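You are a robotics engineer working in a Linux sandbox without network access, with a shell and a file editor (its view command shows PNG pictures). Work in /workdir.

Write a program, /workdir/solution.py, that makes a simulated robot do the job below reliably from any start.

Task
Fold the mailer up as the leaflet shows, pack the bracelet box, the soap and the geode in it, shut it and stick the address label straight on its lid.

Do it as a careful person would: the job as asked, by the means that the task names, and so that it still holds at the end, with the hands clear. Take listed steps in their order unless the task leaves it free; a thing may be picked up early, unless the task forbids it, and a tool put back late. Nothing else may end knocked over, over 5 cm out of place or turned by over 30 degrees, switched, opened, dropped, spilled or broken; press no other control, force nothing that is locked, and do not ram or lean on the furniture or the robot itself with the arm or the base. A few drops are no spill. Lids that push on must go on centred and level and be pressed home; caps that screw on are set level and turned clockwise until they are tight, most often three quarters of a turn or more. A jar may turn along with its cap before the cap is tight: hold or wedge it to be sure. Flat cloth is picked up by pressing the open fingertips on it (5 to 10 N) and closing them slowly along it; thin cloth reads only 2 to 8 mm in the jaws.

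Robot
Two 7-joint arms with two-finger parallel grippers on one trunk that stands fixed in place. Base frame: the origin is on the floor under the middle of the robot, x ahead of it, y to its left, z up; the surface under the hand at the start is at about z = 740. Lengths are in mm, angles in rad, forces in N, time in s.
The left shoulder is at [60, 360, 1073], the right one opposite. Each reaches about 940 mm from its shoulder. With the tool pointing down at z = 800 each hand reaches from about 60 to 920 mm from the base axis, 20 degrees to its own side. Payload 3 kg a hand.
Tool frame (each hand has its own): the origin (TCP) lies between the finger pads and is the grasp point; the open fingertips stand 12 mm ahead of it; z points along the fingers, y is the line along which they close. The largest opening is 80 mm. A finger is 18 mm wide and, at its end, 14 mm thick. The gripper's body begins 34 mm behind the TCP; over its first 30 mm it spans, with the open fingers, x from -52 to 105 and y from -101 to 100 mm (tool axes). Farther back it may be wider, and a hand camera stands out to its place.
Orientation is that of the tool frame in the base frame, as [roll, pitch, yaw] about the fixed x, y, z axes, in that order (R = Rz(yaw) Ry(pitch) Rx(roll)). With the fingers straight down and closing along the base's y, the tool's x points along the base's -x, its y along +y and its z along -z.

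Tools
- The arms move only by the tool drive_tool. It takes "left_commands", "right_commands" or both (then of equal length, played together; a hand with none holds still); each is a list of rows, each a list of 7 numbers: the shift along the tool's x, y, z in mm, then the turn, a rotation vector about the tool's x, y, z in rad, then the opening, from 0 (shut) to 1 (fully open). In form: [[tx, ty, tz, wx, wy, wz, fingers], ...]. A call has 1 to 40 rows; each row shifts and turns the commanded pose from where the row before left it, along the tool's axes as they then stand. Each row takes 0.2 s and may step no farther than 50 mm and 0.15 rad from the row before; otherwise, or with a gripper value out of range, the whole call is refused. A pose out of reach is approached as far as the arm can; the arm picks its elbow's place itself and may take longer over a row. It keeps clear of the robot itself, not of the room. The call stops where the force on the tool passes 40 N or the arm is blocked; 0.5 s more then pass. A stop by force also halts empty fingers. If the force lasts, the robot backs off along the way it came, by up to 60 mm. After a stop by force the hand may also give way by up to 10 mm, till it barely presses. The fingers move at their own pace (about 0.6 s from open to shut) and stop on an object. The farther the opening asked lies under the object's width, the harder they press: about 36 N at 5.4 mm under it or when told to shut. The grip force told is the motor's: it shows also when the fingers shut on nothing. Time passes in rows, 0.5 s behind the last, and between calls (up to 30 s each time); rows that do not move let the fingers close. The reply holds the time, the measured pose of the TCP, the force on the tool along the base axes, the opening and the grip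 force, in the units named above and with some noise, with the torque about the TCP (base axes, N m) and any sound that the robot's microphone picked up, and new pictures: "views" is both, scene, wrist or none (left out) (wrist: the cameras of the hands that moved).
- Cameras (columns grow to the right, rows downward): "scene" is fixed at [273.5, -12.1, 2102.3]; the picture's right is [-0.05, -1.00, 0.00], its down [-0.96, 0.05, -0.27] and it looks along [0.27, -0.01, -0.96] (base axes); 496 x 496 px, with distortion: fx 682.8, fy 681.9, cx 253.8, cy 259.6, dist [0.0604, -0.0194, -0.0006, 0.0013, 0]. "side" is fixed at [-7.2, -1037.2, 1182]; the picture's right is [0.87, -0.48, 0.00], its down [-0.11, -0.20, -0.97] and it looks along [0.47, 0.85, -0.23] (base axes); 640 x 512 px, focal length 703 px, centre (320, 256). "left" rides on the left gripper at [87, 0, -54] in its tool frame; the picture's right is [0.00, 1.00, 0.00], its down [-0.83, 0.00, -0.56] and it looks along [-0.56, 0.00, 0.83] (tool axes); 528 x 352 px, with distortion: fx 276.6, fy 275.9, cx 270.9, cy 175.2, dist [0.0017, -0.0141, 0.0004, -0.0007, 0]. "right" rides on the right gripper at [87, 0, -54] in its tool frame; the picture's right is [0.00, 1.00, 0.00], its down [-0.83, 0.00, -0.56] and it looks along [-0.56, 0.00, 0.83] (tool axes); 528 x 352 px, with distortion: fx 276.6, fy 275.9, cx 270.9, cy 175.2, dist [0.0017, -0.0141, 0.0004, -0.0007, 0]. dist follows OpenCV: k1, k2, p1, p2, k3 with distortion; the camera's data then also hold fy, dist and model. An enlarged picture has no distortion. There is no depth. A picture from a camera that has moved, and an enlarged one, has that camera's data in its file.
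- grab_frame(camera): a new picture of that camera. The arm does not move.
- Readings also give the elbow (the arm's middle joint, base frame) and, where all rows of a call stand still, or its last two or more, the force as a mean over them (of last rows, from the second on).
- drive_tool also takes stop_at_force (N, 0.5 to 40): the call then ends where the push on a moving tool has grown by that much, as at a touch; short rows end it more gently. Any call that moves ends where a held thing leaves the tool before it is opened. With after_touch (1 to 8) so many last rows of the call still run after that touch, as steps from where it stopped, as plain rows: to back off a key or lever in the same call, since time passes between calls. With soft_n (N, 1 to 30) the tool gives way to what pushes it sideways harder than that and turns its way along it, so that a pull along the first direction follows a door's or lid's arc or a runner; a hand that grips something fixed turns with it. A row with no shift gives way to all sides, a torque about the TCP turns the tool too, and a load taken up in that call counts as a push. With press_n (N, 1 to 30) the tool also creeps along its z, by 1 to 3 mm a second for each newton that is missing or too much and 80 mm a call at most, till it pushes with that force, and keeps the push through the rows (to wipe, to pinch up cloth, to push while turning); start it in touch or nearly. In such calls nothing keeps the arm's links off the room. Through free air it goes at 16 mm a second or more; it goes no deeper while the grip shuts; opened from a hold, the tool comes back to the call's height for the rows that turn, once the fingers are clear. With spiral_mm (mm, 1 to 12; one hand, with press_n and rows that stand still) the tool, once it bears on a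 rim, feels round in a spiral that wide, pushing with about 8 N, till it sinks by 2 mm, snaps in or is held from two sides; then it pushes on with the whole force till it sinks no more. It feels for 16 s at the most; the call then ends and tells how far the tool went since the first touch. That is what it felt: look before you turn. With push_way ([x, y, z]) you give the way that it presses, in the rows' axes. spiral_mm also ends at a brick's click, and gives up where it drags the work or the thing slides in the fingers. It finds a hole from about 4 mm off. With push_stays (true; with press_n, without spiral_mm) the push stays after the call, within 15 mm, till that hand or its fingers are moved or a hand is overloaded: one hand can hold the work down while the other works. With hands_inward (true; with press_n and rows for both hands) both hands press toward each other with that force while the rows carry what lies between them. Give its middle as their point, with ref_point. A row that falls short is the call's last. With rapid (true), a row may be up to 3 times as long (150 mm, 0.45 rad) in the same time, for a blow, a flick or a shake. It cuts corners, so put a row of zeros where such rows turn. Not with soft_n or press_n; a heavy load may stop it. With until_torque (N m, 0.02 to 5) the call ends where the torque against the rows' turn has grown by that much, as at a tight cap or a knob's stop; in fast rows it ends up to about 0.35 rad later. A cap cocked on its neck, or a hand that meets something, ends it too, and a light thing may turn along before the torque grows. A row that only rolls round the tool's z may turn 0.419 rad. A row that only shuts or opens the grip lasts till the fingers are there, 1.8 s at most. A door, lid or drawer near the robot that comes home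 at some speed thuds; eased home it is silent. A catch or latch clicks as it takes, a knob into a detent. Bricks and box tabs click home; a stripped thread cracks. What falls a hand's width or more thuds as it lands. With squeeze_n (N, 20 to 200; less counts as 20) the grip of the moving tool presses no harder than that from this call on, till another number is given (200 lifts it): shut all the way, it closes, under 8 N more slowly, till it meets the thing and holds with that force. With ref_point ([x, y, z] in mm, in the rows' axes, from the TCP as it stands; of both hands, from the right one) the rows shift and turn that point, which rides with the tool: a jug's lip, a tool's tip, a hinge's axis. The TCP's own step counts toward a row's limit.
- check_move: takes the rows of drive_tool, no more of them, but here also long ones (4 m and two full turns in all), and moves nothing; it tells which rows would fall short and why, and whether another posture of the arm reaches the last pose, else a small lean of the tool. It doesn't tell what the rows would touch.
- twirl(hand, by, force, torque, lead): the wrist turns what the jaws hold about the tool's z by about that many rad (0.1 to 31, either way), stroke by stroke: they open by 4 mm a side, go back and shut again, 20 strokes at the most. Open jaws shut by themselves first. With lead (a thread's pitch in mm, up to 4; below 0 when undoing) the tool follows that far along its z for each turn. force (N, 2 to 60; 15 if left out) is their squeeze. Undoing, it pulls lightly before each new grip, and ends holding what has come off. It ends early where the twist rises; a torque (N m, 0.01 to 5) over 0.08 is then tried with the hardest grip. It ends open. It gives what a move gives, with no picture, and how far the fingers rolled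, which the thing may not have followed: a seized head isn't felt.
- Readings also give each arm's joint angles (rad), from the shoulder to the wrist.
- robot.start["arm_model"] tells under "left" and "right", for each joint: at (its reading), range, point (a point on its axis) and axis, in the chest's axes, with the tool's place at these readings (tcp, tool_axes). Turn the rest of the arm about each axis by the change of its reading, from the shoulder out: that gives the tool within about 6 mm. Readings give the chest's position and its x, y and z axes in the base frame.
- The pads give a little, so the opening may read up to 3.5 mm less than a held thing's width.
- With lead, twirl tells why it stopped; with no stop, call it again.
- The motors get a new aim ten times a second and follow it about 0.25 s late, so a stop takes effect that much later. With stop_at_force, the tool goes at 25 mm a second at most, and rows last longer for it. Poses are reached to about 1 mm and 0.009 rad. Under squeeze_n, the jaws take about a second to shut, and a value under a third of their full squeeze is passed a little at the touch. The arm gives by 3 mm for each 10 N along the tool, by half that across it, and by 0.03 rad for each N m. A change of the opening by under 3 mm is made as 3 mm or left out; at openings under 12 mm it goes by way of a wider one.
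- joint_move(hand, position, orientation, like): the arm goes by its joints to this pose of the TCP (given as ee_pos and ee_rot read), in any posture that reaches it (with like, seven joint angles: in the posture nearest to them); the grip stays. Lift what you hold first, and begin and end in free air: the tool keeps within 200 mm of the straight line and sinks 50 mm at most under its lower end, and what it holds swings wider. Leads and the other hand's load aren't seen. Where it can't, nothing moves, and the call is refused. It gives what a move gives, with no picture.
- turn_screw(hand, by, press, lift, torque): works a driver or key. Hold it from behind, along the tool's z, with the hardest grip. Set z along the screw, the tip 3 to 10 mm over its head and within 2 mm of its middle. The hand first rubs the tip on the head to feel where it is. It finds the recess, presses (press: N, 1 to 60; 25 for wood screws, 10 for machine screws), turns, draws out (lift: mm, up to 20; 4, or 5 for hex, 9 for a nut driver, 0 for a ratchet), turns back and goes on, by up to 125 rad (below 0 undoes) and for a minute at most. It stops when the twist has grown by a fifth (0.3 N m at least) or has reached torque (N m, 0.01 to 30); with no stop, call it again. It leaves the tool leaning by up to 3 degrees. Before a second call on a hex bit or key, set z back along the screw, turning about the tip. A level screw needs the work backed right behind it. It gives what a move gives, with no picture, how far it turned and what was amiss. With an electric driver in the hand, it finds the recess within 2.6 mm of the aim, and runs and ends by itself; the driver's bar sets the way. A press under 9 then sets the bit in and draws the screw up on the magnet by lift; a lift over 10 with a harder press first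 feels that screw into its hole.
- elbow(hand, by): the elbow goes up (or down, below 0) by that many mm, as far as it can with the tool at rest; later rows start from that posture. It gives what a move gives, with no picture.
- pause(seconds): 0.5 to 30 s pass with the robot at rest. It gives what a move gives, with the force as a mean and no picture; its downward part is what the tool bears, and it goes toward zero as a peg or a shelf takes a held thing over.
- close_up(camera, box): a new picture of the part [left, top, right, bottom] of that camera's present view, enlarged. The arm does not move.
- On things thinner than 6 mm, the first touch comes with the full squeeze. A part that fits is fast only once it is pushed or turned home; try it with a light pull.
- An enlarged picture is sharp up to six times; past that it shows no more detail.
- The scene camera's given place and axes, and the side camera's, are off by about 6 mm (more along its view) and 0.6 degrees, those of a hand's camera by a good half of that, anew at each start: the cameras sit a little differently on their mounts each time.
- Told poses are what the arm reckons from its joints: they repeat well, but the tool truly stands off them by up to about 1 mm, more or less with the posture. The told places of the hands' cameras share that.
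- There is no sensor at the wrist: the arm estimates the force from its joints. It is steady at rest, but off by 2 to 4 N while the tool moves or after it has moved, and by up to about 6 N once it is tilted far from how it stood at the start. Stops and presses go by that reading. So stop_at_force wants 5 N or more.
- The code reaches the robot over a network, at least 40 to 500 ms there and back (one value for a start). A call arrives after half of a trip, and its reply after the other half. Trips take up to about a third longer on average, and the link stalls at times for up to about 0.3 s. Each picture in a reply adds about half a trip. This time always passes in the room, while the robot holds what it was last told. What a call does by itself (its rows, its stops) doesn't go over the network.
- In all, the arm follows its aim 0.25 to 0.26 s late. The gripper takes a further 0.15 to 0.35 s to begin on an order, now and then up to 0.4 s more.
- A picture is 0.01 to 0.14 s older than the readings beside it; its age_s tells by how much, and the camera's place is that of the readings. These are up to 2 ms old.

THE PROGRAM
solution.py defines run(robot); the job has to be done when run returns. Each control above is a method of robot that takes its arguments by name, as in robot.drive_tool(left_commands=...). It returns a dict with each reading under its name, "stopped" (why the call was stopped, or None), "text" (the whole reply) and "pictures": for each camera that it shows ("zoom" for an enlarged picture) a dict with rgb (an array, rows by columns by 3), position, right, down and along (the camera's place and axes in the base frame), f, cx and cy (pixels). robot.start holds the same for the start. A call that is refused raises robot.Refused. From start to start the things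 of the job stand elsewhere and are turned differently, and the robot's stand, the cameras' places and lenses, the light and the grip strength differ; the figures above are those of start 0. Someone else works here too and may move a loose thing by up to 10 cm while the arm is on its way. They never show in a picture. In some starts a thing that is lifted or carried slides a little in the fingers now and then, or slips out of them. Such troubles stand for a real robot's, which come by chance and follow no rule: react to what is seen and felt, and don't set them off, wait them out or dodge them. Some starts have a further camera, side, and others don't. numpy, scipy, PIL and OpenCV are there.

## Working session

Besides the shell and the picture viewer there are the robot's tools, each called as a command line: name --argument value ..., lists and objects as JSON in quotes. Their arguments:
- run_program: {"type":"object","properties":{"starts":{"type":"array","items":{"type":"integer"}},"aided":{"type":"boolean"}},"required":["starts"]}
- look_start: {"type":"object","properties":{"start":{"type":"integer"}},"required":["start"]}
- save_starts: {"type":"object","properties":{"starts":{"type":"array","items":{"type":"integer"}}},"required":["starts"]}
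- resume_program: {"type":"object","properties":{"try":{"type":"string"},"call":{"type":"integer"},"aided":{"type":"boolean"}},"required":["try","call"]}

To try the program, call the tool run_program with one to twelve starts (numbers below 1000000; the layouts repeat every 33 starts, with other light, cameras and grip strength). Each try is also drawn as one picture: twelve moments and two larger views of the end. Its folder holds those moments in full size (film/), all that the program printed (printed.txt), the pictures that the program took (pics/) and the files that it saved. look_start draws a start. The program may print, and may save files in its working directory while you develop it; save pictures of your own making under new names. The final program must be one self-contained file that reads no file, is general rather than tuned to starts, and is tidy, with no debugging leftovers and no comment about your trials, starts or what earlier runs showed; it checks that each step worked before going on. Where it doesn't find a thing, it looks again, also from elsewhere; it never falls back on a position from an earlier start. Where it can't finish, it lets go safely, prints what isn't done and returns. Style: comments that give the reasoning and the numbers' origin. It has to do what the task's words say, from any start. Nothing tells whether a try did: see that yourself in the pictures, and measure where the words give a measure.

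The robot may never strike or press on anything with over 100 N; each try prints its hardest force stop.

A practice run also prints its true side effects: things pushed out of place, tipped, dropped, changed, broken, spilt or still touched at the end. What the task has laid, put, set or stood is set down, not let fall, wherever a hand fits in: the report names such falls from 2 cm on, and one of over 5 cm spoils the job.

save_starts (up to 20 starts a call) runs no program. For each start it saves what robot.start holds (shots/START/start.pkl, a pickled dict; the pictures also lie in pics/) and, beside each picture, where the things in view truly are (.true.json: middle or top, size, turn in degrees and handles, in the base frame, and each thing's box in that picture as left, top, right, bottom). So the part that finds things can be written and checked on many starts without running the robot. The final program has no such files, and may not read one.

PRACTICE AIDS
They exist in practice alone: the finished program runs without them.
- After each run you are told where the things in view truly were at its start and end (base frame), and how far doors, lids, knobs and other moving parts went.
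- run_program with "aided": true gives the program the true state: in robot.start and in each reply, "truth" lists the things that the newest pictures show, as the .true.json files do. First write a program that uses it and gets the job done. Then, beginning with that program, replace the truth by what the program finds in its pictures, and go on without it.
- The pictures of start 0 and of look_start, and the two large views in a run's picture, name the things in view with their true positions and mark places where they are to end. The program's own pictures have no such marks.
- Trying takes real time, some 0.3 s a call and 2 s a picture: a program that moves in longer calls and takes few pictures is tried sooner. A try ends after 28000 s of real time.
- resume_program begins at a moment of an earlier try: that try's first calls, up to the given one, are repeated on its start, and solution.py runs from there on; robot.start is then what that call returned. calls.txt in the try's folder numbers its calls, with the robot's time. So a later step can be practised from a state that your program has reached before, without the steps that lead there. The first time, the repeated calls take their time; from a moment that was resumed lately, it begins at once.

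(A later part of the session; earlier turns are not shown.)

```bash
cd /workdir && cat src/e_*.py
```

```text
# ---------------------------------------------------------------- the job

# Where each good is set down (u, v), how high the fingertips then are, and whether it is held across its length.
# The knuckles must stay 3 mm off the side walls, the hand's body over them, and the fingers over the bracelet box.
PACKING = {'bracelet box': (-24., 3., 20.5, False), 'soap': (22., 28., 25., True), 'geode': (25., -18., 25., True)}
PACKING_LEAN = 12.                      # toward the robot, so that the hand stays off the open lid
SIDE_VIEW = (105, 46, 420)
LOW_VIEW = (90, 32, 330)                # shows a lid that stands ajar
ROLLING_ELBOWS = 100.                   # the hands work farther apart on the side walls than on the others
TOUCH = 8.                              # N, twice the error of the force reading in motion
SEATED = 1.9                            # tabs that miss their slots keep a wall 2.4 mm up; the arm's reading errs by 1 mm
GOODS_GRIP = 20.                        # N, the least there is: the bracelet box is a light carton


class Job:
    """The steps of the leaflet.

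    A crease springs back to about 0.6 of the angle it was held at for five seconds, so whatever is to stand
    square is folded to 140 degrees or more. The box weighs little and follows any finger that slides on it,
    so one hand holds it while the other folds, or the two push against each other."""

    def __init__(self, robot):
        self.robot = robot
        self.room = Room()
        self.arms = Arms(robot, self.room)
        self.cameras = {name: Camera(name) for name in ('scene', *HANDS)}
        self.overview = self.places = self.in_use = self.skew = None
        self.others = []                # what the mailer's state would be if the last moves have failed
        self.carried = None             # the good in the left hand and its pose in the tool frame
        self.fallen = set()             # the goods that have slipped out of the fingers
        self.loose = set()              # the creases whose angles are followed in the pictures
        self.creased = set()            # the ears that have been overfolded for the full time

    # ------------------------------------------------------------ looking

    def frame(self):
        return frame_of(self.room.mailer)

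    def angle(self, name):
        return self.room.mailer.get(name, 0.)

    def is_at(self, place, distance, turn):
        x, y, yaw = (self.room.mailer[key] - value for key, value in place.items())
        return np.hypot(x, y) < distance and abs(wrap(yaw)) < turn

    def expect(self, changes):
        """Notes what a move should have done. The next look weighs that against the state before it."""
        self.others = self.others or [self.room.mailer]
        self.room.mailer = {**self.room.mailer, **changes}
        self.loose |= set(changes) & set(PANELS)

    def view(self, camera, around=None):
        """A new picture; for the scene camera, of the 700 mm around a place if one is given."""
        if around is None:
            picture = self.robot.grab_frame(camera=camera)['pictures'][camera]
        else:
            pixel, depth = self.overview.project(around)
            size = np.array(self.overview.shape[::-1]) - 1
            half = min(350 * self.overview.focal[0] / depth, size.min() / 2)
            pixel = np.clip(pixel, half, size - half)
            picture = self.robot.close_up(camera=camera, box=[int(c) for c in (*pixel - half, *pixel + half)])['pictures']['zoom']
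        return View(picture, self.cameras[camera], np.vstack([self.arms.balls(hand, False) for hand in HANDS]))

    def stand_by(self, **places):
        """Takes hands to where their cameras see the mailer: bearing on the hand's own side, elevation, distance."""
        target = middle_of(self.room.mailer) * [1, 1, 0] + [0, 0, TABLE + 45]
        self.arms.travel({hand: camera_pose(hand, target, OUTWARD[hand] * turn, *rest) for hand, (turn, *rest) in places.items()},
                         {hand: 80. for hand in places if self.arms.load[hand] is None})
        for hand in places:
            self.arms.straighten(hand)

    def look(self, hands=HANDS, held=False, also=None):
        """Measures the mailer anew. Where the other hand holds it, only its folds can have changed."""
        spread = {name: 3. if name.endswith('top') else 12. for name in sorted(self.loose)}     # a wall's top is too narrow to see
        spread.update({} if held else {'x': 12., 'y': 12., 'yaw': 5.})
        more = []
        if also:
            self.stand_by(**dict.fromkeys(hands, also))
            more = [self.view(hand) for hand in hands]
        for place in (SIDE_VIEW, (125, 52, 420), (85, 56, 420)):
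            self.stand_by(**dict.fromkeys(hands, place))
            views = [self.view('scene', middle_of(self.room.mailer))] + [self.view(hand) for hand in hands] + more
            guesses = [self.room.mailer] + self.others
            if not self.loose:
                guesses += filter(None, [find_blank(views)])
            state = follow(views, guesses, spread)
            if state:
                self.room.mailer, self.others = state, []
                return views
        raise Trouble('the mailer is not seen as it should be')

    def scan(self):
        """Pictures of the whole table, each set from elsewhere than the last."""
        for x, y, turn in ((430, 330, 180), (420, 180, 200), (520, 470, 150), (600, 260, 180)):
            self.arms.travel({hand: tip([x, OUTWARD[hand] * y, TABLE + 320], down(OUTWARD[hand] * turn)) for hand in HANDS},
                             dict.fromkeys(HANDS, 80.))
            yield [self.view(camera) for camera in self.cameras]

    def note_good(self, name, views):
        place = spot_good(views, name)
        if place is not None:
            seen = [frame for frame in (measure_good(view, name, place) for view in views[::-1]) if frame is not None]
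            self.room.goods[name] = seen[0] if seen else flat(*place, 0)
        return place is not None

    def survey(self, attempt):
        """Finds everything, and corrects the cameras' places on the flat blank, seen from several sides."""
        room, cameras = self.room, list(self.cameras.values())
        spread = {'x': 20., 'y': 20., 'yaw': 5.}
        for views in self.scan():
            self.overview = views[0]
            blank = find_blank(views)
            if blank:
                break
        else:
            raise Trouble('the mailer is not found')
        room.mailer = fit_edges(views, blank, spread, cameras)[0]
        far, aside, near, behind = (90, 38, 470), (70, 45, 430), (140, 58, 230), (180, 66, 420)
        for left, right in ((behind, far), (near, aside), (far, behind), (aside, near), (SIDE_VIEW, SIDE_VIEW)):
            self.stand_by(left=left, right=right)
            views += [self.view(hand) for hand in HANDS]
        views.append(self.view('scene'))
        room.mailer = fit_edges(views, room.mailer, spread, cameras)[0]
        if min(agreement([view], room.mailer) for view in views[3:]) < .85:
            raise Trouble('the mailer moved while it was being measured')
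        scans = self.scan()
        while True:
            labels = [label for label in map(find_label, views) if label is not None]
            if all([self.note_good(name, views) for name in GOODS]) and labels:
                break
            more = next(scans, None)
            if more is None:
                raise Trouble('not all of the goods and the label are found')
            views += more
        room.label = max(labels, key=lambda a: sum(np.linalg.norm((a - b)[:2, 3]) < 25 for b in labels))      # most views agree on it
        room.chart(views)
        self.places = work_places(room)
        return True

    # ------------------------------------------------------------ the goods

    def grasp_of(self, name, good, packing):
        """The pose and opening with the most room around the fingers."""
        lengthwise = packing and PACKING[name][3]
        arm = good[:2, 3] - SHOULDER['left']
        lean = ramp(np.linalg.norm(arm), 770, 0, 815, 8, 900, 28)       # leaning back gains reach
        height = 5.5 if name == 'geode' and name in self.fallen else 9      # on its face the geode is widest at its foot
        options = []
        for camera in bearing(good[:, int(lengthwise)]) + np.array([90, 270]):
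            R = down(camera, camera, PACKING_LEAN) if packing and not self.in_box(good) else down(camera, bearing(-arm), lean)
            P = tip([*good[:2, 3], TABLE + (17.5 if self.in_box(good) else height)], R)
            for spare in (22, 12):
                opening = min(80., GOODS[name][lengthwise] + spare)
                balls = balls_at(P, opening)
                gap = (np.minimum(self.room.goods_gaps(balls[:, :3], name), self.room.fixed_gaps(balls[:, :3])) - balls[:, 3]).min()
                options.append((min(gap, 6) + spare / 10 - max(abs(wrap(camera - 170)) - 80, 0), P, opening))
        return max(options, key=lambda option: option[0])[1:]

    def in_box(self, good):
        u, v = (np.linalg.inv(self.frame()) @ good)[:2, 3]
        return self.angle('front') > 45 and abs(u) < 85 and abs(v) < 53

    def seek_good(self, name):
        for views in self.scan():
            if self.note_good(name, views):
                return
        raise Trouble(f'the {name} is not found')

    def sight(self, name, packing):
        """Follows a good with the left hand till its camera has it straight below, and gives the good's pose."""
        room = self.room
        if name not in room.goods:
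            self.seek_good(name)
        for height in (120, 120, 150, 100, 170):
            thought = room.goods[name]
            self.arms.travel({'left': raised(self.grasp_of(name, thought, packing)[0], height + 60 * self.in_box(thought))}, {'left': 80.})
            good = measure_good(self.view('left'), name, thought[:2, 3])
            if good is None:
                self.seek_good(name)
                continue
            room.goods[name] = good
            if np.linalg.norm(good[:2, 3] - thought[:2, 3]) < 15 and abs(wrap(bearing(good[:, 0]) - bearing(thought[:, 0]), -90, 180)) < 35:
                return good
        raise Trouble(f'the {name} is not seen well enough to be taken')

    def take(self, name, packing):
        """Picks a good up with the left hand. It may be moved meanwhile, so the last look is from just over it."""
        room, arms = self.room, self.arms
        for _ in range(2):
            good = self.sight(name, packing)
            grasp, opening = self.grasp_of(name, good, packing)
            del room.goods[name]
            arms.travel({'left': raised(grasp, 70 if self.in_box(good) else 35)}, {'left': opening})
            last = spot_good([self.view('left')], name)
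            if last is not None and np.linalg.norm(last - good[:2, 3]) < 12:
                break
            room.goods[name] = good
        room.goods.pop(name, None)
        arms.move({'left': grasp}, 5, stop_at_force=TOUCH)
        arms.grip('left', 0., squeeze_n=GOODS_GRIP)
        if not GOODS[name][0] - 8 < arms.opening('left') < GOODS[name][1] + 8:
            arms.grip('left', opening)
            raise Trouble(f'the {name} is not in the jaws')
        held = np.linalg.inv(grasp) @ good
        self.carried = name, held
        arms.load['left'] = np.c_[apply(held, [[0, s * (GOODS[name][1] / 2 - 22), 14] for s in SIDE]), [28, 28]]
        arms.move({'left': raised(grasp, 75 if self.in_box(good) else 50)})

    def put(self, path, early):
        """Brings the carried good down along the path, or till it touches, and opens the jaws just enough.

        A good that has slid down in the fingers touches sooner. More than `early` mm sooner, it has met something else."""
        arms, above = self.arms, self.arms.aim['left'][2, 3]
        if self.has_slipped():
            raise Trouble(f'the {self.carried[0]} slipped out of the fingers')
        try:
            arms.move({'left': path}, 5, stop_at_force=TOUCH)
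        except Knock:
            if arms.pose('left')[2, 3] > path[-1][2, 3] + early:
                raise
        arms.load['left'] = self.carried = None
        arms.grip('left', arms.opening('left') + 8)
        arms.move({'left': raised(arms.aim['left'], above - arms.aim['left'][2, 3])})

    def has_slipped(self):
        return self.arms.opening('left') < GOODS[self.carried[0]][0] - 8

    def park(self):
        """Sets the carried good down out of the way, turned so that the hand can take it again with its camera toward the robot."""
        (name, held), arms = self.carried, self.arms
        spot = parking_place(self.room, name, arms.pose('left')[:2, 3], self.in_use)
        self.in_use = np.minimum(self.in_use, np.linalg.norm(self.room.GRID[..., :2] - spot, axis=-1))      # another try goes elsewhere
        yaws = (0, 180) if PACKING[name][3] else (90, -90)
        place = min((flat(*spot, yaw) for yaw in yaws), key=lambda frame: (frame @ np.linalg.inv(held))[:2, 0] @ unit(-45))
        arms.travel({'left': raised(place @ np.linalg.inv(held), 40)})
        self.put([raised(place @ np.linalg.inv(held), 1)], 25)
        self.room.goods[name] = place

    def clear_ground(self, attempt):
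        """Moves the goods that lie on the blank, in the way of the folding or at the end of the arm's reach."""
        room = self.room
        self.in_use = ground_in_use(room, plan_slides(room, room.mailer, self.places['walls'], False), self.places)
        for name in sorted(GOODS, key=lambda name: -room.goods[name][1, 3] if name in room.goods else -1e4):
            if name not in room.goods:
                self.seek_good(name)
            place = room.goods[name][:2, 3]
            cell = tuple(np.rint((place - room.GRID[0, 0, :2]) / room.CELL).astype(int))
            if self.in_use[cell] < np.hypot(*GOODS[name][:2]) / 2 + 12 or np.linalg.norm(place - SHOULDER['left']) > 765:
                self.take(name, False)
                self.park()
        self.look()
        return True

    def lies_well(self, name, good):
        """Whether a good is in the box and clear of where the lid's wings and tuck flap come down."""
        short, long, _ = GOODS[name]
        outline = [[short / 2 * cos(a), long / 2 * sin(a), 0] for a in range(0, 360, 15)] if name == 'geode' else [
            [s * short / 2, t * long / 2, 0] for s in SIDE for t in SIDE]
        u, v, _ = apply(np.linalg.inv(self.frame()) @ good, outline).T
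        return np.abs(u).max() < 81 and v.min() > -50 and v.max() < 60

    def pack(self, name):
        """The bracelet box goes on the left, the soap behind on the right and the geode in front of it."""
        room, arms = self.room, self.arms
        u, v, z, lengthwise = PACKING[name]
        self.stand_by(right=SIDE_VIEW)
        if name not in room.goods:
            self.seek_good(name)
        if self.lies_well(name, room.goods[name]):
            del room.goods[name]
< truncated lines 271-631 >
...elf.look()
        if home and self.angle(SIDE[s] + 'outer') > 83:         # the outline hardly shows the inner wall, but it was felt
            self.room.mailer.update({SIDE[s] + name: 90. for name in FLAP})
        return home and self.side_stands(s)

    def side_stands(self, s):
        return self.angle(SIDE[s] + 'outer') > 83 and self.angle(SIDE[s] + 'top') + self.angle(SIDE[s] + 'inner') > 150

    def press_side(self, s):
        """Presses a wall's top with about 25 N. It is home where the fingers sink to the wall's height."""
        arms, hand = self.arms, HAND_ON[s]
        top = self.frame() @ tip([s * 88, 0, 62], down(-90, -90, 8))
        arms.travel({hand: raised(top, 25)}, {hand: 0.})
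        arms.land({hand: top}, 12)
        home = arms.pose(hand)[2, 3] - top[2, 3] < SEATED
        self.let_go(hand)
        return home

    def seat_sides(self, attempt):
        for s in (1, -1):
            if not (self.side_stands(s) and self.press_side(s)):
                self.roll_side(s)
                return False
            self.stand_by(**{HAND_ON[s]: SIDE_VIEW})
        self.room.mailer.update({SIDE[s] + name: angle for s in SIDE for name, angle in (
            ('outer', 90.), ('top', 93.), ('inner', 87.), ('front ear', 90.), ('back ear', 90.))}, front=90., back=90.)
        self.loose = {'lid', 'tuck'}
        self.look()
        return True

    # ------------------------------------------------------------ the lid

    def fold_tuck(self, attempt):
        """Presses the tuck flap's edge toward the lid's crease. The push goes down into the box, so it needs no holding."""
        self.look()
        arms, M = self.arms, self.frame()
        chord = LID_LENGTH * unit(0) + TUCK_LENGTH * unit(self.angle('tuck'))
        length, slope = np.linalg.norm(chord), 90 + self.angle('lid') + bearing(chord)

        def at(angle, distance):
            return M @ tip([0, *(LID_CREASE + distance * unit(angle))], down(180))
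        arms.travel({'left': at(slope, length + 25)}, {'left': 0.})
        arms.move({'left': at(slope, length + 4)}, 8)
        arms.move({'left': at(slope, length - 4)}, 2)
        self.expect({'tuck': 91., 'lid': -22.})
        arms.move({'left': [at(ramp(distance, 100, 92, length, slope), distance) for distance in np.linspace(length - 4, 75, 20)]}, 4)
        arms.pause(5)
        arms.move({'left': at(92, 150)})
        self.look()
        return self.angle('tuck') > 80

    def fold_wing(self, s):
        """One hand stands the lid upright and presses on its top edge, the other sweeps the wing in."""
        arms, M, hand = self.arms, self.frame(), HAND_ON[s]
        other, name, slope = opposite(hand), SIDE[s] + 'wing', 90 + self.angle('lid')

        def on_nose(angle, dz):
            return raised(M @ tip([0, *(LID_CREASE + 105.5 * unit(angle))], down(-90)), dz)
        self.hold(other, on_nose(slope, 0), 2)
        arms.move({other: [on_nose(angle, -3) for angle in np.linspace(slope, 88, 5)]}, 8)
        arms.move({other: on_nose(88, -9)}, 2)
        self.expect({'lid': -2.})
        first = max(0., self.angle(name) - 15)
        arms.travel({hand: moved(M @ at_wing(s, first, 15), s * 40 * M[:3, 0])}, {hand: 0.})
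        self.expect({name: 89.})
        arms.move({hand: [M @ at_wing(s, first, 15)] + [M @ at_wing(s, angle) for angle in np.linspace(first, 153, 13)]})
        arms.pause(5)
        arms.move({hand: [M @ at_wing(s, angle) for angle in (140, 120, 100, 80)] + [moved(M @ at_wing(s, 80), s * 50 * M[:3, 0])]}, 12)
        self.let_go(other)
        self.expect({'lid': -13.})
        self.look()
        return self.angle(name) > 80

    def lower_lid(self, attempt):
        """Draws the lid forward with a fingertip pressed on its top edge: a level push would slide the box."""
        arms, M, rise = self.arms, self.frame(), 90 - self.angle('lid')

        def on_nose(angle, gap):        # with the rear one of the open fingers
            return M @ tip([0, *(LID_CREASE + (105.5 + gap) * unit(180 - angle) - [47, 0])], down(180))
        arms.travel({'left': raised(on_nose(rise, 0), 28)}, {'left': 80.})
        arms.land({'left': on_nose(rise, 0)}, 3)
        self.expect({'lid': 30.})
        arms.move({'left': [on_nose(angle, ramp(angle, 54, -1, 75, -3)) for angle in np.linspace(rise, 35, 11)]}, 8)
        arms.pause(4)
        arms.move({'left': [on_nose(angle, -1) for angle in (42, 50, 58, 66)] + [on_nose(70, 10), raised(on_nose(70, 10), 20)]}, 8)
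        self.look()
        return self.angle('lid') > 15

    def shut_lid(self, attempt):
        """With one finger on the lid and one on the tuck flap, bends the flap in so that it passes the front wall."""
        arms, M = self.arms, self.frame()
        rise, tuck = 94 - self.angle('lid'), self.angle('tuck')
        if rise > 20:
            start = M @ astride_nose(max(rise, 48), tuck, 45)[0]
            arms.travel({'left': start @ pose([0, 0, -45])}, {'left': 45.})
            arms.move({'left': start})
            self.expect({'lid': 90., 'tuck': 90., 'left wing': 90., 'right wing': 90.})
            arms.move({'left': [M @ astride_nose(angle, tuck, 45)[0] for angle in np.linspace(max(rise, 48), 46, 4)]}, 6)
            for rises, tuck in (((42,), 100), ((37, 32, 27, 22, 17), 115)):
                opening = astride_nose(30, tuck)[1]
                arms.move({'left': [M @ astride_nose(angle, tuck)[0] for angle in rises]}, 3, {'left': opening})
            lean = np.degrees(np.arccos(-arms.aim['left'][2, 2]))
            arms.move({'left': [M @ astride_nose(angle, tuck, opening, tilt)[0]
                                 for angle, tilt in ((15, .7 * lean), (13, .3 * lean), (11, 0), (8, -8))]}, 3)
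            arms.move({'left': M @ astride_nose(-6, tuck, opening, -8)[0]}, 2)
            self.let_go('left')
        self.expect({'lid': 90.})
        self.hold('left', M @ tip([0, -25, LID_TOP], down(180)), 7, 0.)
        arms.pause(5)
        self.let_go('left')
        self.look(also=LOW_VIEW)
        return self.is_shut()

    def is_shut(self):
        return min(self.angle(name) for name in ('lid', 'tuck', 'left wing', 'right wing')) > 80

    # ------------------------------------------------------------ the label

    def seek_label(self):
        room = self.room
        for turn, elevation, distance in ((200, 68, 240), (240, 62, 300), (170, 70, 380)):
            self.arms.travel({'right': camera_pose('right', room.label[:3, 3], bearing(room.label[:, 0]) + turn, elevation, distance)}, {'right': 80.})
            view = self.view('right')
            label = find_label(view)
            if label is not None:
                finer = find_label(view, label[:2, 3], 80)
                return label if finer is None else finer
        return None

    def peel_label(self, attempt):
        """Pinches the corner that stands out of the feeder, from the right, and peels the label up."""
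        room, arms = self.room, self.arms
        label = self.seek_label()
        if label is None:
            raise Trouble('the label is not seen on the feeder')
        room.label = label

        self.skew = next((skew for skew in range(0, 40, 5) if reach_left('right', label @ at_label(skew, 55, 14)) > 15), 40)

        def at(back, z):
            return label @ at_label(self.skew, back, z)
        arms.travel({'right': at(55, 14)}, {'right': 24.})
        arms.move({'right': [at(32, 2), at(-2, -1.5)]}, 6)        # the lower finger passes 4 mm under the label's edge
        arms.move({'right': at(-1.5, 4)}, 2)
        arms.move({'right': at(-1, 7)}, 2, {'right': 14.})
        arms.move({'right': at(0, 10)}, 2, {'right': 0.}, squeeze_n=20)
        arms.move({'right': [at(4, 18), at(8, 30)]}, 3)
        arms.move({'right': [at(14, 45), at(20, 60), at(25, 80), at(30, 110)]}, 5)
        arms.load['right'] = np.array([[-19, 0, 35, 28], [-19, 0, 68, 30]], float)
        if find_label(self.view('scene', label[:3, 3]), label[:2, 3], 80) is None:
            return True
        arms.load['right'] = None
        return False

    def on_lid(self, hand, u, v=LABEL_PLACE[1]):
        """The edge of closed fingertips on the shut lid, each hand leant to its own side."""
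        side = 180 if hand == 'left' else 0
        return self.frame() @ tip([u, v, LID_TOP], down(side, side, 45 if hand == 'left' else 25), x=8)

    def label_on_lid(self, views):
        """How the label lies off its place on the lid, or None if it is not there."""
        return next((patch for view in views for patch in white_patches(view, self.frame() @ LABEL_ON_LID, 90)), None)

    def label_in_hand(self):
        """How the label sits in the right hand's fingers, off the way it was meant to be pinched."""
        meant = self.arms.pose('right') @ np.linalg.inv(at_label(self.skew, 2, 0, 90))
        for side, elevation in ((90, 48), (120, 55), (70, 40)):
            self.arms.travel({'left': camera_pose('left', meant[:3, 3], side, elevation, 270)}, {'left': 80.})
            for patch in white_patches(self.view('left'), meant, 75):
                return patch
        raise Trouble('the label is not seen in the fingers')

    def lay_label(self, attempt):
        """The glue would pull the lid up and drag the box, so the left hand holds the lid and then the label."""
        arms = self.arms
        if self.label_on_lid(self.look(['left'])) is not None and arms.load['right'] is None:
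            return True
        arms.travel({'right': raised(self.frame() @ laying_label(self.skew, 52), 28)})
        M = self.frame() @ LABEL_ON_LID @ np.linalg.inv(LABEL_ON_LID @ self.label_in_hand())

        def at(*place):
            return M @ laying_label(self.skew, *place)
        self.hold('left', self.on_lid('left', -72), 5, 0.)
        arms.move({'right': raised(at(52), 28)}, 6)
        arms.move({'right': at(52)}, 6)
        arms.load['right'] = None
        arms.move({'right': [at(height) for height in (47, 42, 36, 30, 24, 18)]}, 2.5)
        pin = self.on_lid('left', *(LABEL_PLACE + [-32, 20 * sin(self.skew)]))
        arms.move({'left': [raised(self.on_lid('left', -72), 12), raised(pin, 12)]}, 8)
        arms.land({'left': pin}, 5)
        arms.move({'right': at(20)}, 2, {'right': 13.})
        arms.move({'right': at(20, 30)}, 1.5)
        arms.move({'right': at(55, 60)})
        self.let_go('left')
        return True

    def smooth_label(self, attempt):
        """Wipes the label down from its fixed end, in lanes as wide as the closed fingers."""
        arms = self.arms
        self.look()
        self.hold('left', self.on_lid('left', -72), 8, 0.)
        for v in LABEL_PLACE[1] + np.array([0, -13, 13]):
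            start, end = (self.on_lid('right', LABEL_PLACE[0] + u, v) for u in (-41, 47))
            arms.travel({'right': raised(start, 15)}, {'right': 0.})
            higher = arms.feel({'right': start})['right']
            arms.move({'right': raised(end, higher - 2.5)}, 5)
            arms.move({'right': raised(end, 15)}, 5)
        self.let_go('left')
        label = self.label_on_lid(self.look(also=LOW_VIEW))
        return self.is_shut() and label is not None and abs(bearing(label[:, 0])) < 5

    # ------------------------------------------------------------ the order of the steps

    def steps(self):
        """What is to be done, at which work place, how, and in how many tries at most."""
        return [
            ('find the things', None, self.survey, 3),
            ('clear the ground', None, self.clear_ground, 6),
            ('slide the blank into place', None, self.slide_blank, 6),
            ('fold the front wall', 'walls', self.fold_front, 5),
            ('raise the end of the lid', 'walls', self.curl_tuck, 5),
            ('fold the back wall', 'walls', self.fold_back, 4),
            ('turn the box', None, lambda attempt: self.move_box(self.places['sides']), 3),
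            ('fold the right ears', 'sides', lambda attempt: self.fold_ears(1), 4),
            ('fold the left ears', 'sides', lambda attempt: self.fold_ears(-1), 4),
            ('raise the side flaps', 'sides', self.raise_flaps, 5),
            ('roll the right wall', 'sides', lambda attempt: self.roll_side(1), 4),
            ('roll the left wall', 'sides', lambda attempt: self.roll_side(-1), 4),
            ('press the side walls home', None, self.seat_sides, 3),
            ('draw the box to the middle', None, lambda attempt: self.move_box(self.places['lid']), 3),
            *((f'pack the {name}', None, lambda attempt, name=name: self.pack(name), 5) for name in PACKING),
            ('fold the tuck flap', 'lid', self.fold_tuck, 4),
            ('fold the left wing', 'lid', lambda attempt: self.fold_wing(-1), 3),
            ('fold the right wing', 'lid', lambda attempt: self.fold_wing(1), 3),
            ('lower the lid', None, self.lower_lid, 3),
            ('shut the lid', None, self.shut_lid, 4),
            ('peel the label off', None, self.peel_label, 4),
            ('lay the label on the lid', None, self.lay_label, 2),
            ('smooth the label down', None, self.smooth_label, 2)]

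    def recover(self):
        """Gets the hands clear, puts down what is carried and finds the mailer again."""
        arms = self.arms
        arms.withdraw()
        if self.carried and self.has_slipped():
            self.fallen.add(self.carried[0])
            arms.load['left'] = self.carried = None
        if self.carried:
            self.park()
        if self.places:
            self.look()

    def give_up(self):
        """Leaves the hands empty and clear. A label that is still held goes back on the feeder."""
        arms = self.arms
        for _ in range(3):
            with suppress(Trouble, self.robot.Refused):
                if arms.load['right'] is not None:
                    above, on, off = (self.room.label @ at_label(self.skew, *place) for place in ((0, 110), (0, 18), (55, 18)))
                    arms.travel({'right': above})
                    arms.move({'right': on}, 5)
                    arms.load['right'] = None
                    arms.grip('right', 13.)
                    arms.move({'right': off}, 2)
                return self.recover()

    def attempt(self, what, place, step, tries):
        for attempt in range(tries):
            try:
                if self.carried or self.others:         # the last recovery was cut short
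                    self.recover()
                if place and not self.is_at(self.places[place], 35, 12):
                    self.slide_blank(attempt) if self.angle('front') < 45 else self.move_box(self.places[place])
                if step(attempt):
                    return True
                print(f'{what}: not right yet')
            except (Trouble, self.robot.Refused) as trouble:
                print(f'{what}: {trouble}')
                try:
                    self.recover()
                except (Trouble, self.robot.Refused) as further:
                    print(f'{what}: {further}')
        return False
```

```bash
cd /workdir && cat src/f_run.py dev/exp_give.py dev/build.py && sed -n 1,140p src/d_plan.py
```

```text
def run(robot):
    job = Job(robot)
    steps = job.steps()
    for index, step in enumerate(steps):
        if not job.attempt(*step):
            job.give_up()
            print('Not done:', ', '.join(what for what, *_ in steps[index:]))
            return
    print('Done: the mailer is folded, packed, shut and labelled.')
def experiment(job):
    log('==== 23 x')
    job.look(['left'])
    job.arms.travel({'right': raised(job.frame() @ laying_label(job.skew, 52), 28)})
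    job.give_up()
    print(job.arms.load, job.arms.opening('right'), SPY.truth.get('address label'))
"""build.py [final] | [run=NNN step=K] [last=K] [tries=N] [trace=a,b]"""
import sys,glob,pickle,base64
src=''.join(open(f).read()+'\n' for f in sorted(glob.glob('/workdir/src/[a-f]_*.py')))
import re
src=re.sub(r'\n{4,}','\n\n\n',src).rstrip()+'\n'
if 'final' not in sys.argv:
    a=dict(x.split('=') for x in sys.argv[1:])
    state,first='',0
    if 'run' in a:
        d="/workdir/runs/"+a["run"].replace("/","_start") if "/" in a["run"] else glob.glob("/workdir/runs/"+a["run"]+"_*")[0]
        raw=open(f"{d}/state_{a['step']}.pkl",'rb').read(); first=pickle.loads(raw)['call']; state=base64.b64encode(raw).decode()
        print('resume',d.split('/')[-1],first)
    src+=f"\nFIRST_CALL={first}\nSHIFT={a.get('shift',0)}\nLAST_STEP={a.get('last',99)}\nMAX_TRIES={a.get('tries',9)}\nTRACE={[t for t in a.get('trace','').split(',') if t]}\nSPLIT={[t for t in a.get('split','').split(',') if t]}\nSTATE={state!r}\nARM_MODEL={pickle.load(open('/workdir/shots/0/start.pkl','rb'))['arm_model']!r}\n"+open('/workdir/dev/z_dev.py').read()+('\n'+open('/workdir/dev/'+a['exp']+'.py').read() if 'exp' in a else '')
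compile(src,'solution.py','exec')
open('/workdir/solution.py','w').write(src)
# ---------------------------------------------------------------- hand poses in the mailer's frame

LID_CREASE = np.array([54., 59.])       # (v, z) of the lid's crease once the back wall stands
LID_TOP, WALL_TOP = 60.5, 61.
EARS = {1: 'back ear', -1: 'front ear'}
FLAP = ('outer', 'top', 'inner')        # the parts of a side wall
EAR_CORNER = (114.3, 107.7)             # on the flat blank; the highest point of an ear whose wall leans out
PALM = 46.5                             # from the fingertips
HAND_ROOM = 110.                        # the hand's body and its camera reach 105 mm from the fingers' line
LID_LENGTH, TUCK_LENGTH, WALL_LENGTH = 104., 51.3, 57.5
SQUEEZE_JAWS = {'left': 0., 'right': 80.}
LABEL_PLACE = np.array([10., 2.])       # the leaflet shows the label a little right of the lid's middle
LABEL_ON_LID = flat(*LABEL_PLACE, 90, LID_TOP)


def holding(v, toward, lean):
    """Open fingertips on the flat card at v, the hand leant out of the way toward +v or -v."""
    return tip([0, v, CARD], down(90 * toward, 90 * toward, lean), x=8)


def underneath(v, z, toward, lean):
    """The upper edge of open fingertips at (v, z), reaching in under a panel from +v or -v."""
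    return tip([0, v, z], down(90 * toward, 90 * toward, lean), x=-8)


def at_edge(crease, way, length, angle, push):
    """The flat outer side of an open finger against the cut edge of a panel that stands at `angle`, aimed `push` into it."""
    radius = length - push
    point = [25, crease + way * (radius * cos(angle) + .9 * sin(angle)), CARD / 2 + radius * sin(angle) - .9 * cos(angle)]
    return finger_edge(point, down(180), [0, -way], 80)


def under_front(angle, lean, overlap, length=WALL_LENGTH):
    """Fingers under the front wall, `overlap` past its edge."""
    edge = np.array([-54 - length * cos(angle) - 1.5 * sin(angle), 1.5 + length * sin(angle) - 1.5 * cos(angle)])
    slope = max(angle, 90 - lean)
    return underneath(*(edge + overlap * np.array([cos(slope), -sin(slope)])), -1, lean)


def under_back(angle, radius, most=50):
    """Fingers at an angle and radius about the back wall's crease, leant as far as the camera clears the table."""
    height = radius * sin(angle)
    return underneath(54 + radius * cos(angle), height, 1, min(most, ramp(height, 11, 24, 45, 43, 58, 50)))


def behind_ear(s, angle, gap=0.):
    """Closed fingers behind the back ear on side s, leant so as to dodge the lid's wing.

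    They rise with the ear: on a level path they would swing the wall forward, and with it the wing against the hand.
    Leant farther toward the robot, the hand would line up with its forearm, and the wrist could flip."""
    camera, lean_to, lean, z, offset = (np.interp(angle, (0, 45, 90, 135), values) for values in (
        (-55, -68, -82, -90), (-18, -14, -22, -45), (43, 37, 24, 15), (31, 39, 42, 26), (21, 16, 15, 15)))
    if s < 0:
        camera, lean_to = 180 - camera, 180 - lean_to
    u, v = np.array([90, 54 + .14 * z]) + 38 * unit(-angle) + (offset + gap) * unit(90 - angle)
    return tip([s * u, v, z], down(camera, lean_to, lean))


def astride_ear(s, angle):
    """Fingers astride the front ear on side s, near its tip so that they clear the wall when it is overfolded.

    They hold the wall 5 degrees off square, which keeps the ear's lower edge off the base."""
    way = 90 - s * (90 - angle)
    return pose([s * 90, -54, CARD / 2], rotation([5, 0, 0])) @ tip([*(38 * unit(way)), 32.5], down(way + 180))


def on_side(s, u, v, z):
    """Fingertips that press down on side s, the hand turned and leant to leave room for the other one."""
    return tip([s * u, v, z], down(90 - 90 * s, 90 - 90 * s, 8))


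def beside_flap(s, u, z, lean=0., opening=80., v=0.):
    """The inward finger's outer edge at (u, z) on side s, the hand leant outward."""
    return finger_edge([s * u, v, z], down(-90, 90 - 90 * s, lean), [-s, 0], opening)


def past_flap_tip(outer, top, inner, overlap, lean):
    """(u, z) of a finger that lies against a side flap with these folds, `overlap` past its tip."""
    total = outer + top + inner
    return (np.array([93, 1.5]) + 58 * unit(outer) + 7 * unit(outer + top) + 55.2 * unit(total)
            + 1.5 * unit(total - 90) - overlap * unit(max(total, 90 - lean)))


def at_wing(s, angle, gap=0.):
    """Closed fingers, coming from the side, with their corner 37 mm out on a wing of the upright lid."""
    radius = ramp(angle, 0, 36, 30, 30, 60, 26, 90, 27, 120, 36, 150, 41)
    offset = ramp(angle, 0, 15.5, 30, 14, 60, 9, 90, 3, 120, 9, 150, 14) + gap
    point = np.array([81.3, 56]) + radius * unit(-angle) + offset * unit(90 - angle)
    return tip([s * point[0], point[1], 122], down(90 - 90 * s, 90 - 90 * s, 70))


def astride_nose(rise, tuck, opening=None, lean=None):
    """One fingertip on the lid, which stands `rise` over shut, and one on the tuck flap. Also gives the opening."""
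    def way(angle):
        return unit(180 - angle)
    on_lid = LID_CREASE + 75 * way(rise) + 1.5 * way(rise + 90)
    on_tuck = LID_CREASE + LID_LENGTH * way(rise) + 22 * way(rise - tuck) + 1.5 * way(rise - tuck + 90)
    opening = np.linalg.norm(on_lid - on_tuck) if opening is None else opening
    lean = bearing(on_lid - on_tuck) if lean is None else lean
    return tip([0, *(on_lid - opening / 2 * unit(lean))], down(180, -90, lean)), opening


def at_label(skew, back, z, lean=52):
    """In the label's frame: the right hand at its near right corner, turned `skew` from its length toward the robot.

    19 mm before the feeder the lower finger clears the peel bar; leant 52 degrees the hand clears the table."""
    return tip([*([-19, -30] + back * unit(-90 - skew)), z], down(180 - skew, -90 - skew, lean))


def laying_label(skew, height, back=0.):
    """The right hand with the label's corner `height` over the lid and its far end at its place."""
    free = np.array([76, -42]) @ unit(-skew)        # how far the label stands out of the fingers
    corner = LABEL_PLACE + [32, -19] + (np.sqrt(free ** 2 - height ** 2) - free + back) * unit(-skew)
    return tip([*corner, LID_TOP + height], down(-90 - skew, -skew, 59))


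# ---------------------------------------------------------------- where to work

def stance(poses, outline):
    return np.vstack([balls_at(P, opening) for P, opening in poses] + [np.c_[outline, np.zeros(len(outline))]])


# The farthest that hands and card stand out while the front and back walls are folded (lid to the left) ...
WALL_STANCE = stance([(at_edge(-54, -1, WALL_LENGTH, 0, -8), 80), (under_front(17, 26, 8, 72), 80),
                      (under_front(70, 35, 10, 75), 80), (at_edge(215.5, 1, TUCK_LENGTH, 0, -8), 80),
                      (underneath(285, 12, 1, 24), 80)], BLANK_POINTS)
# ... while the ears and side walls are (lid away from the robot), with the circle that the flaps sweep in the turn to there ...
SIDE_STANCE = stance([(P, opening) for s in SIDE for P, opening in (
    (moved(behind_ear(s, 0, 16), [25 * s, 0, 0]), 0), (behind_ear(s, 45), 0), (beside_flap(s, 224, 0), 80),
    (beside_flap(s, 225, 52, 15, v=-14), 80))],
    [[*(222 * unit(a)), 0] for a in (*range(-10, 110, 6), *range(170, 290, 6))])
# ... and while the box is packed, shut and labelled.
LID_STANCE = stance([(moved(at_wing(s, angle, 15), [u * s, 0, 0]), 0) for s in SIDE for angle in (0, 80) for u in (0, 45)]
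                    + [(laying_label(0, 18, back), 13) for back in (0, 50)],
                    [[135 * s, v, 0] for s in SIDE for v in (-75, 110)])


def stance_gap(room, balls, frame):
    return (room.fixed_gaps(apply(frame, balls[:, :3])) - balls[:, 3]).min()
```

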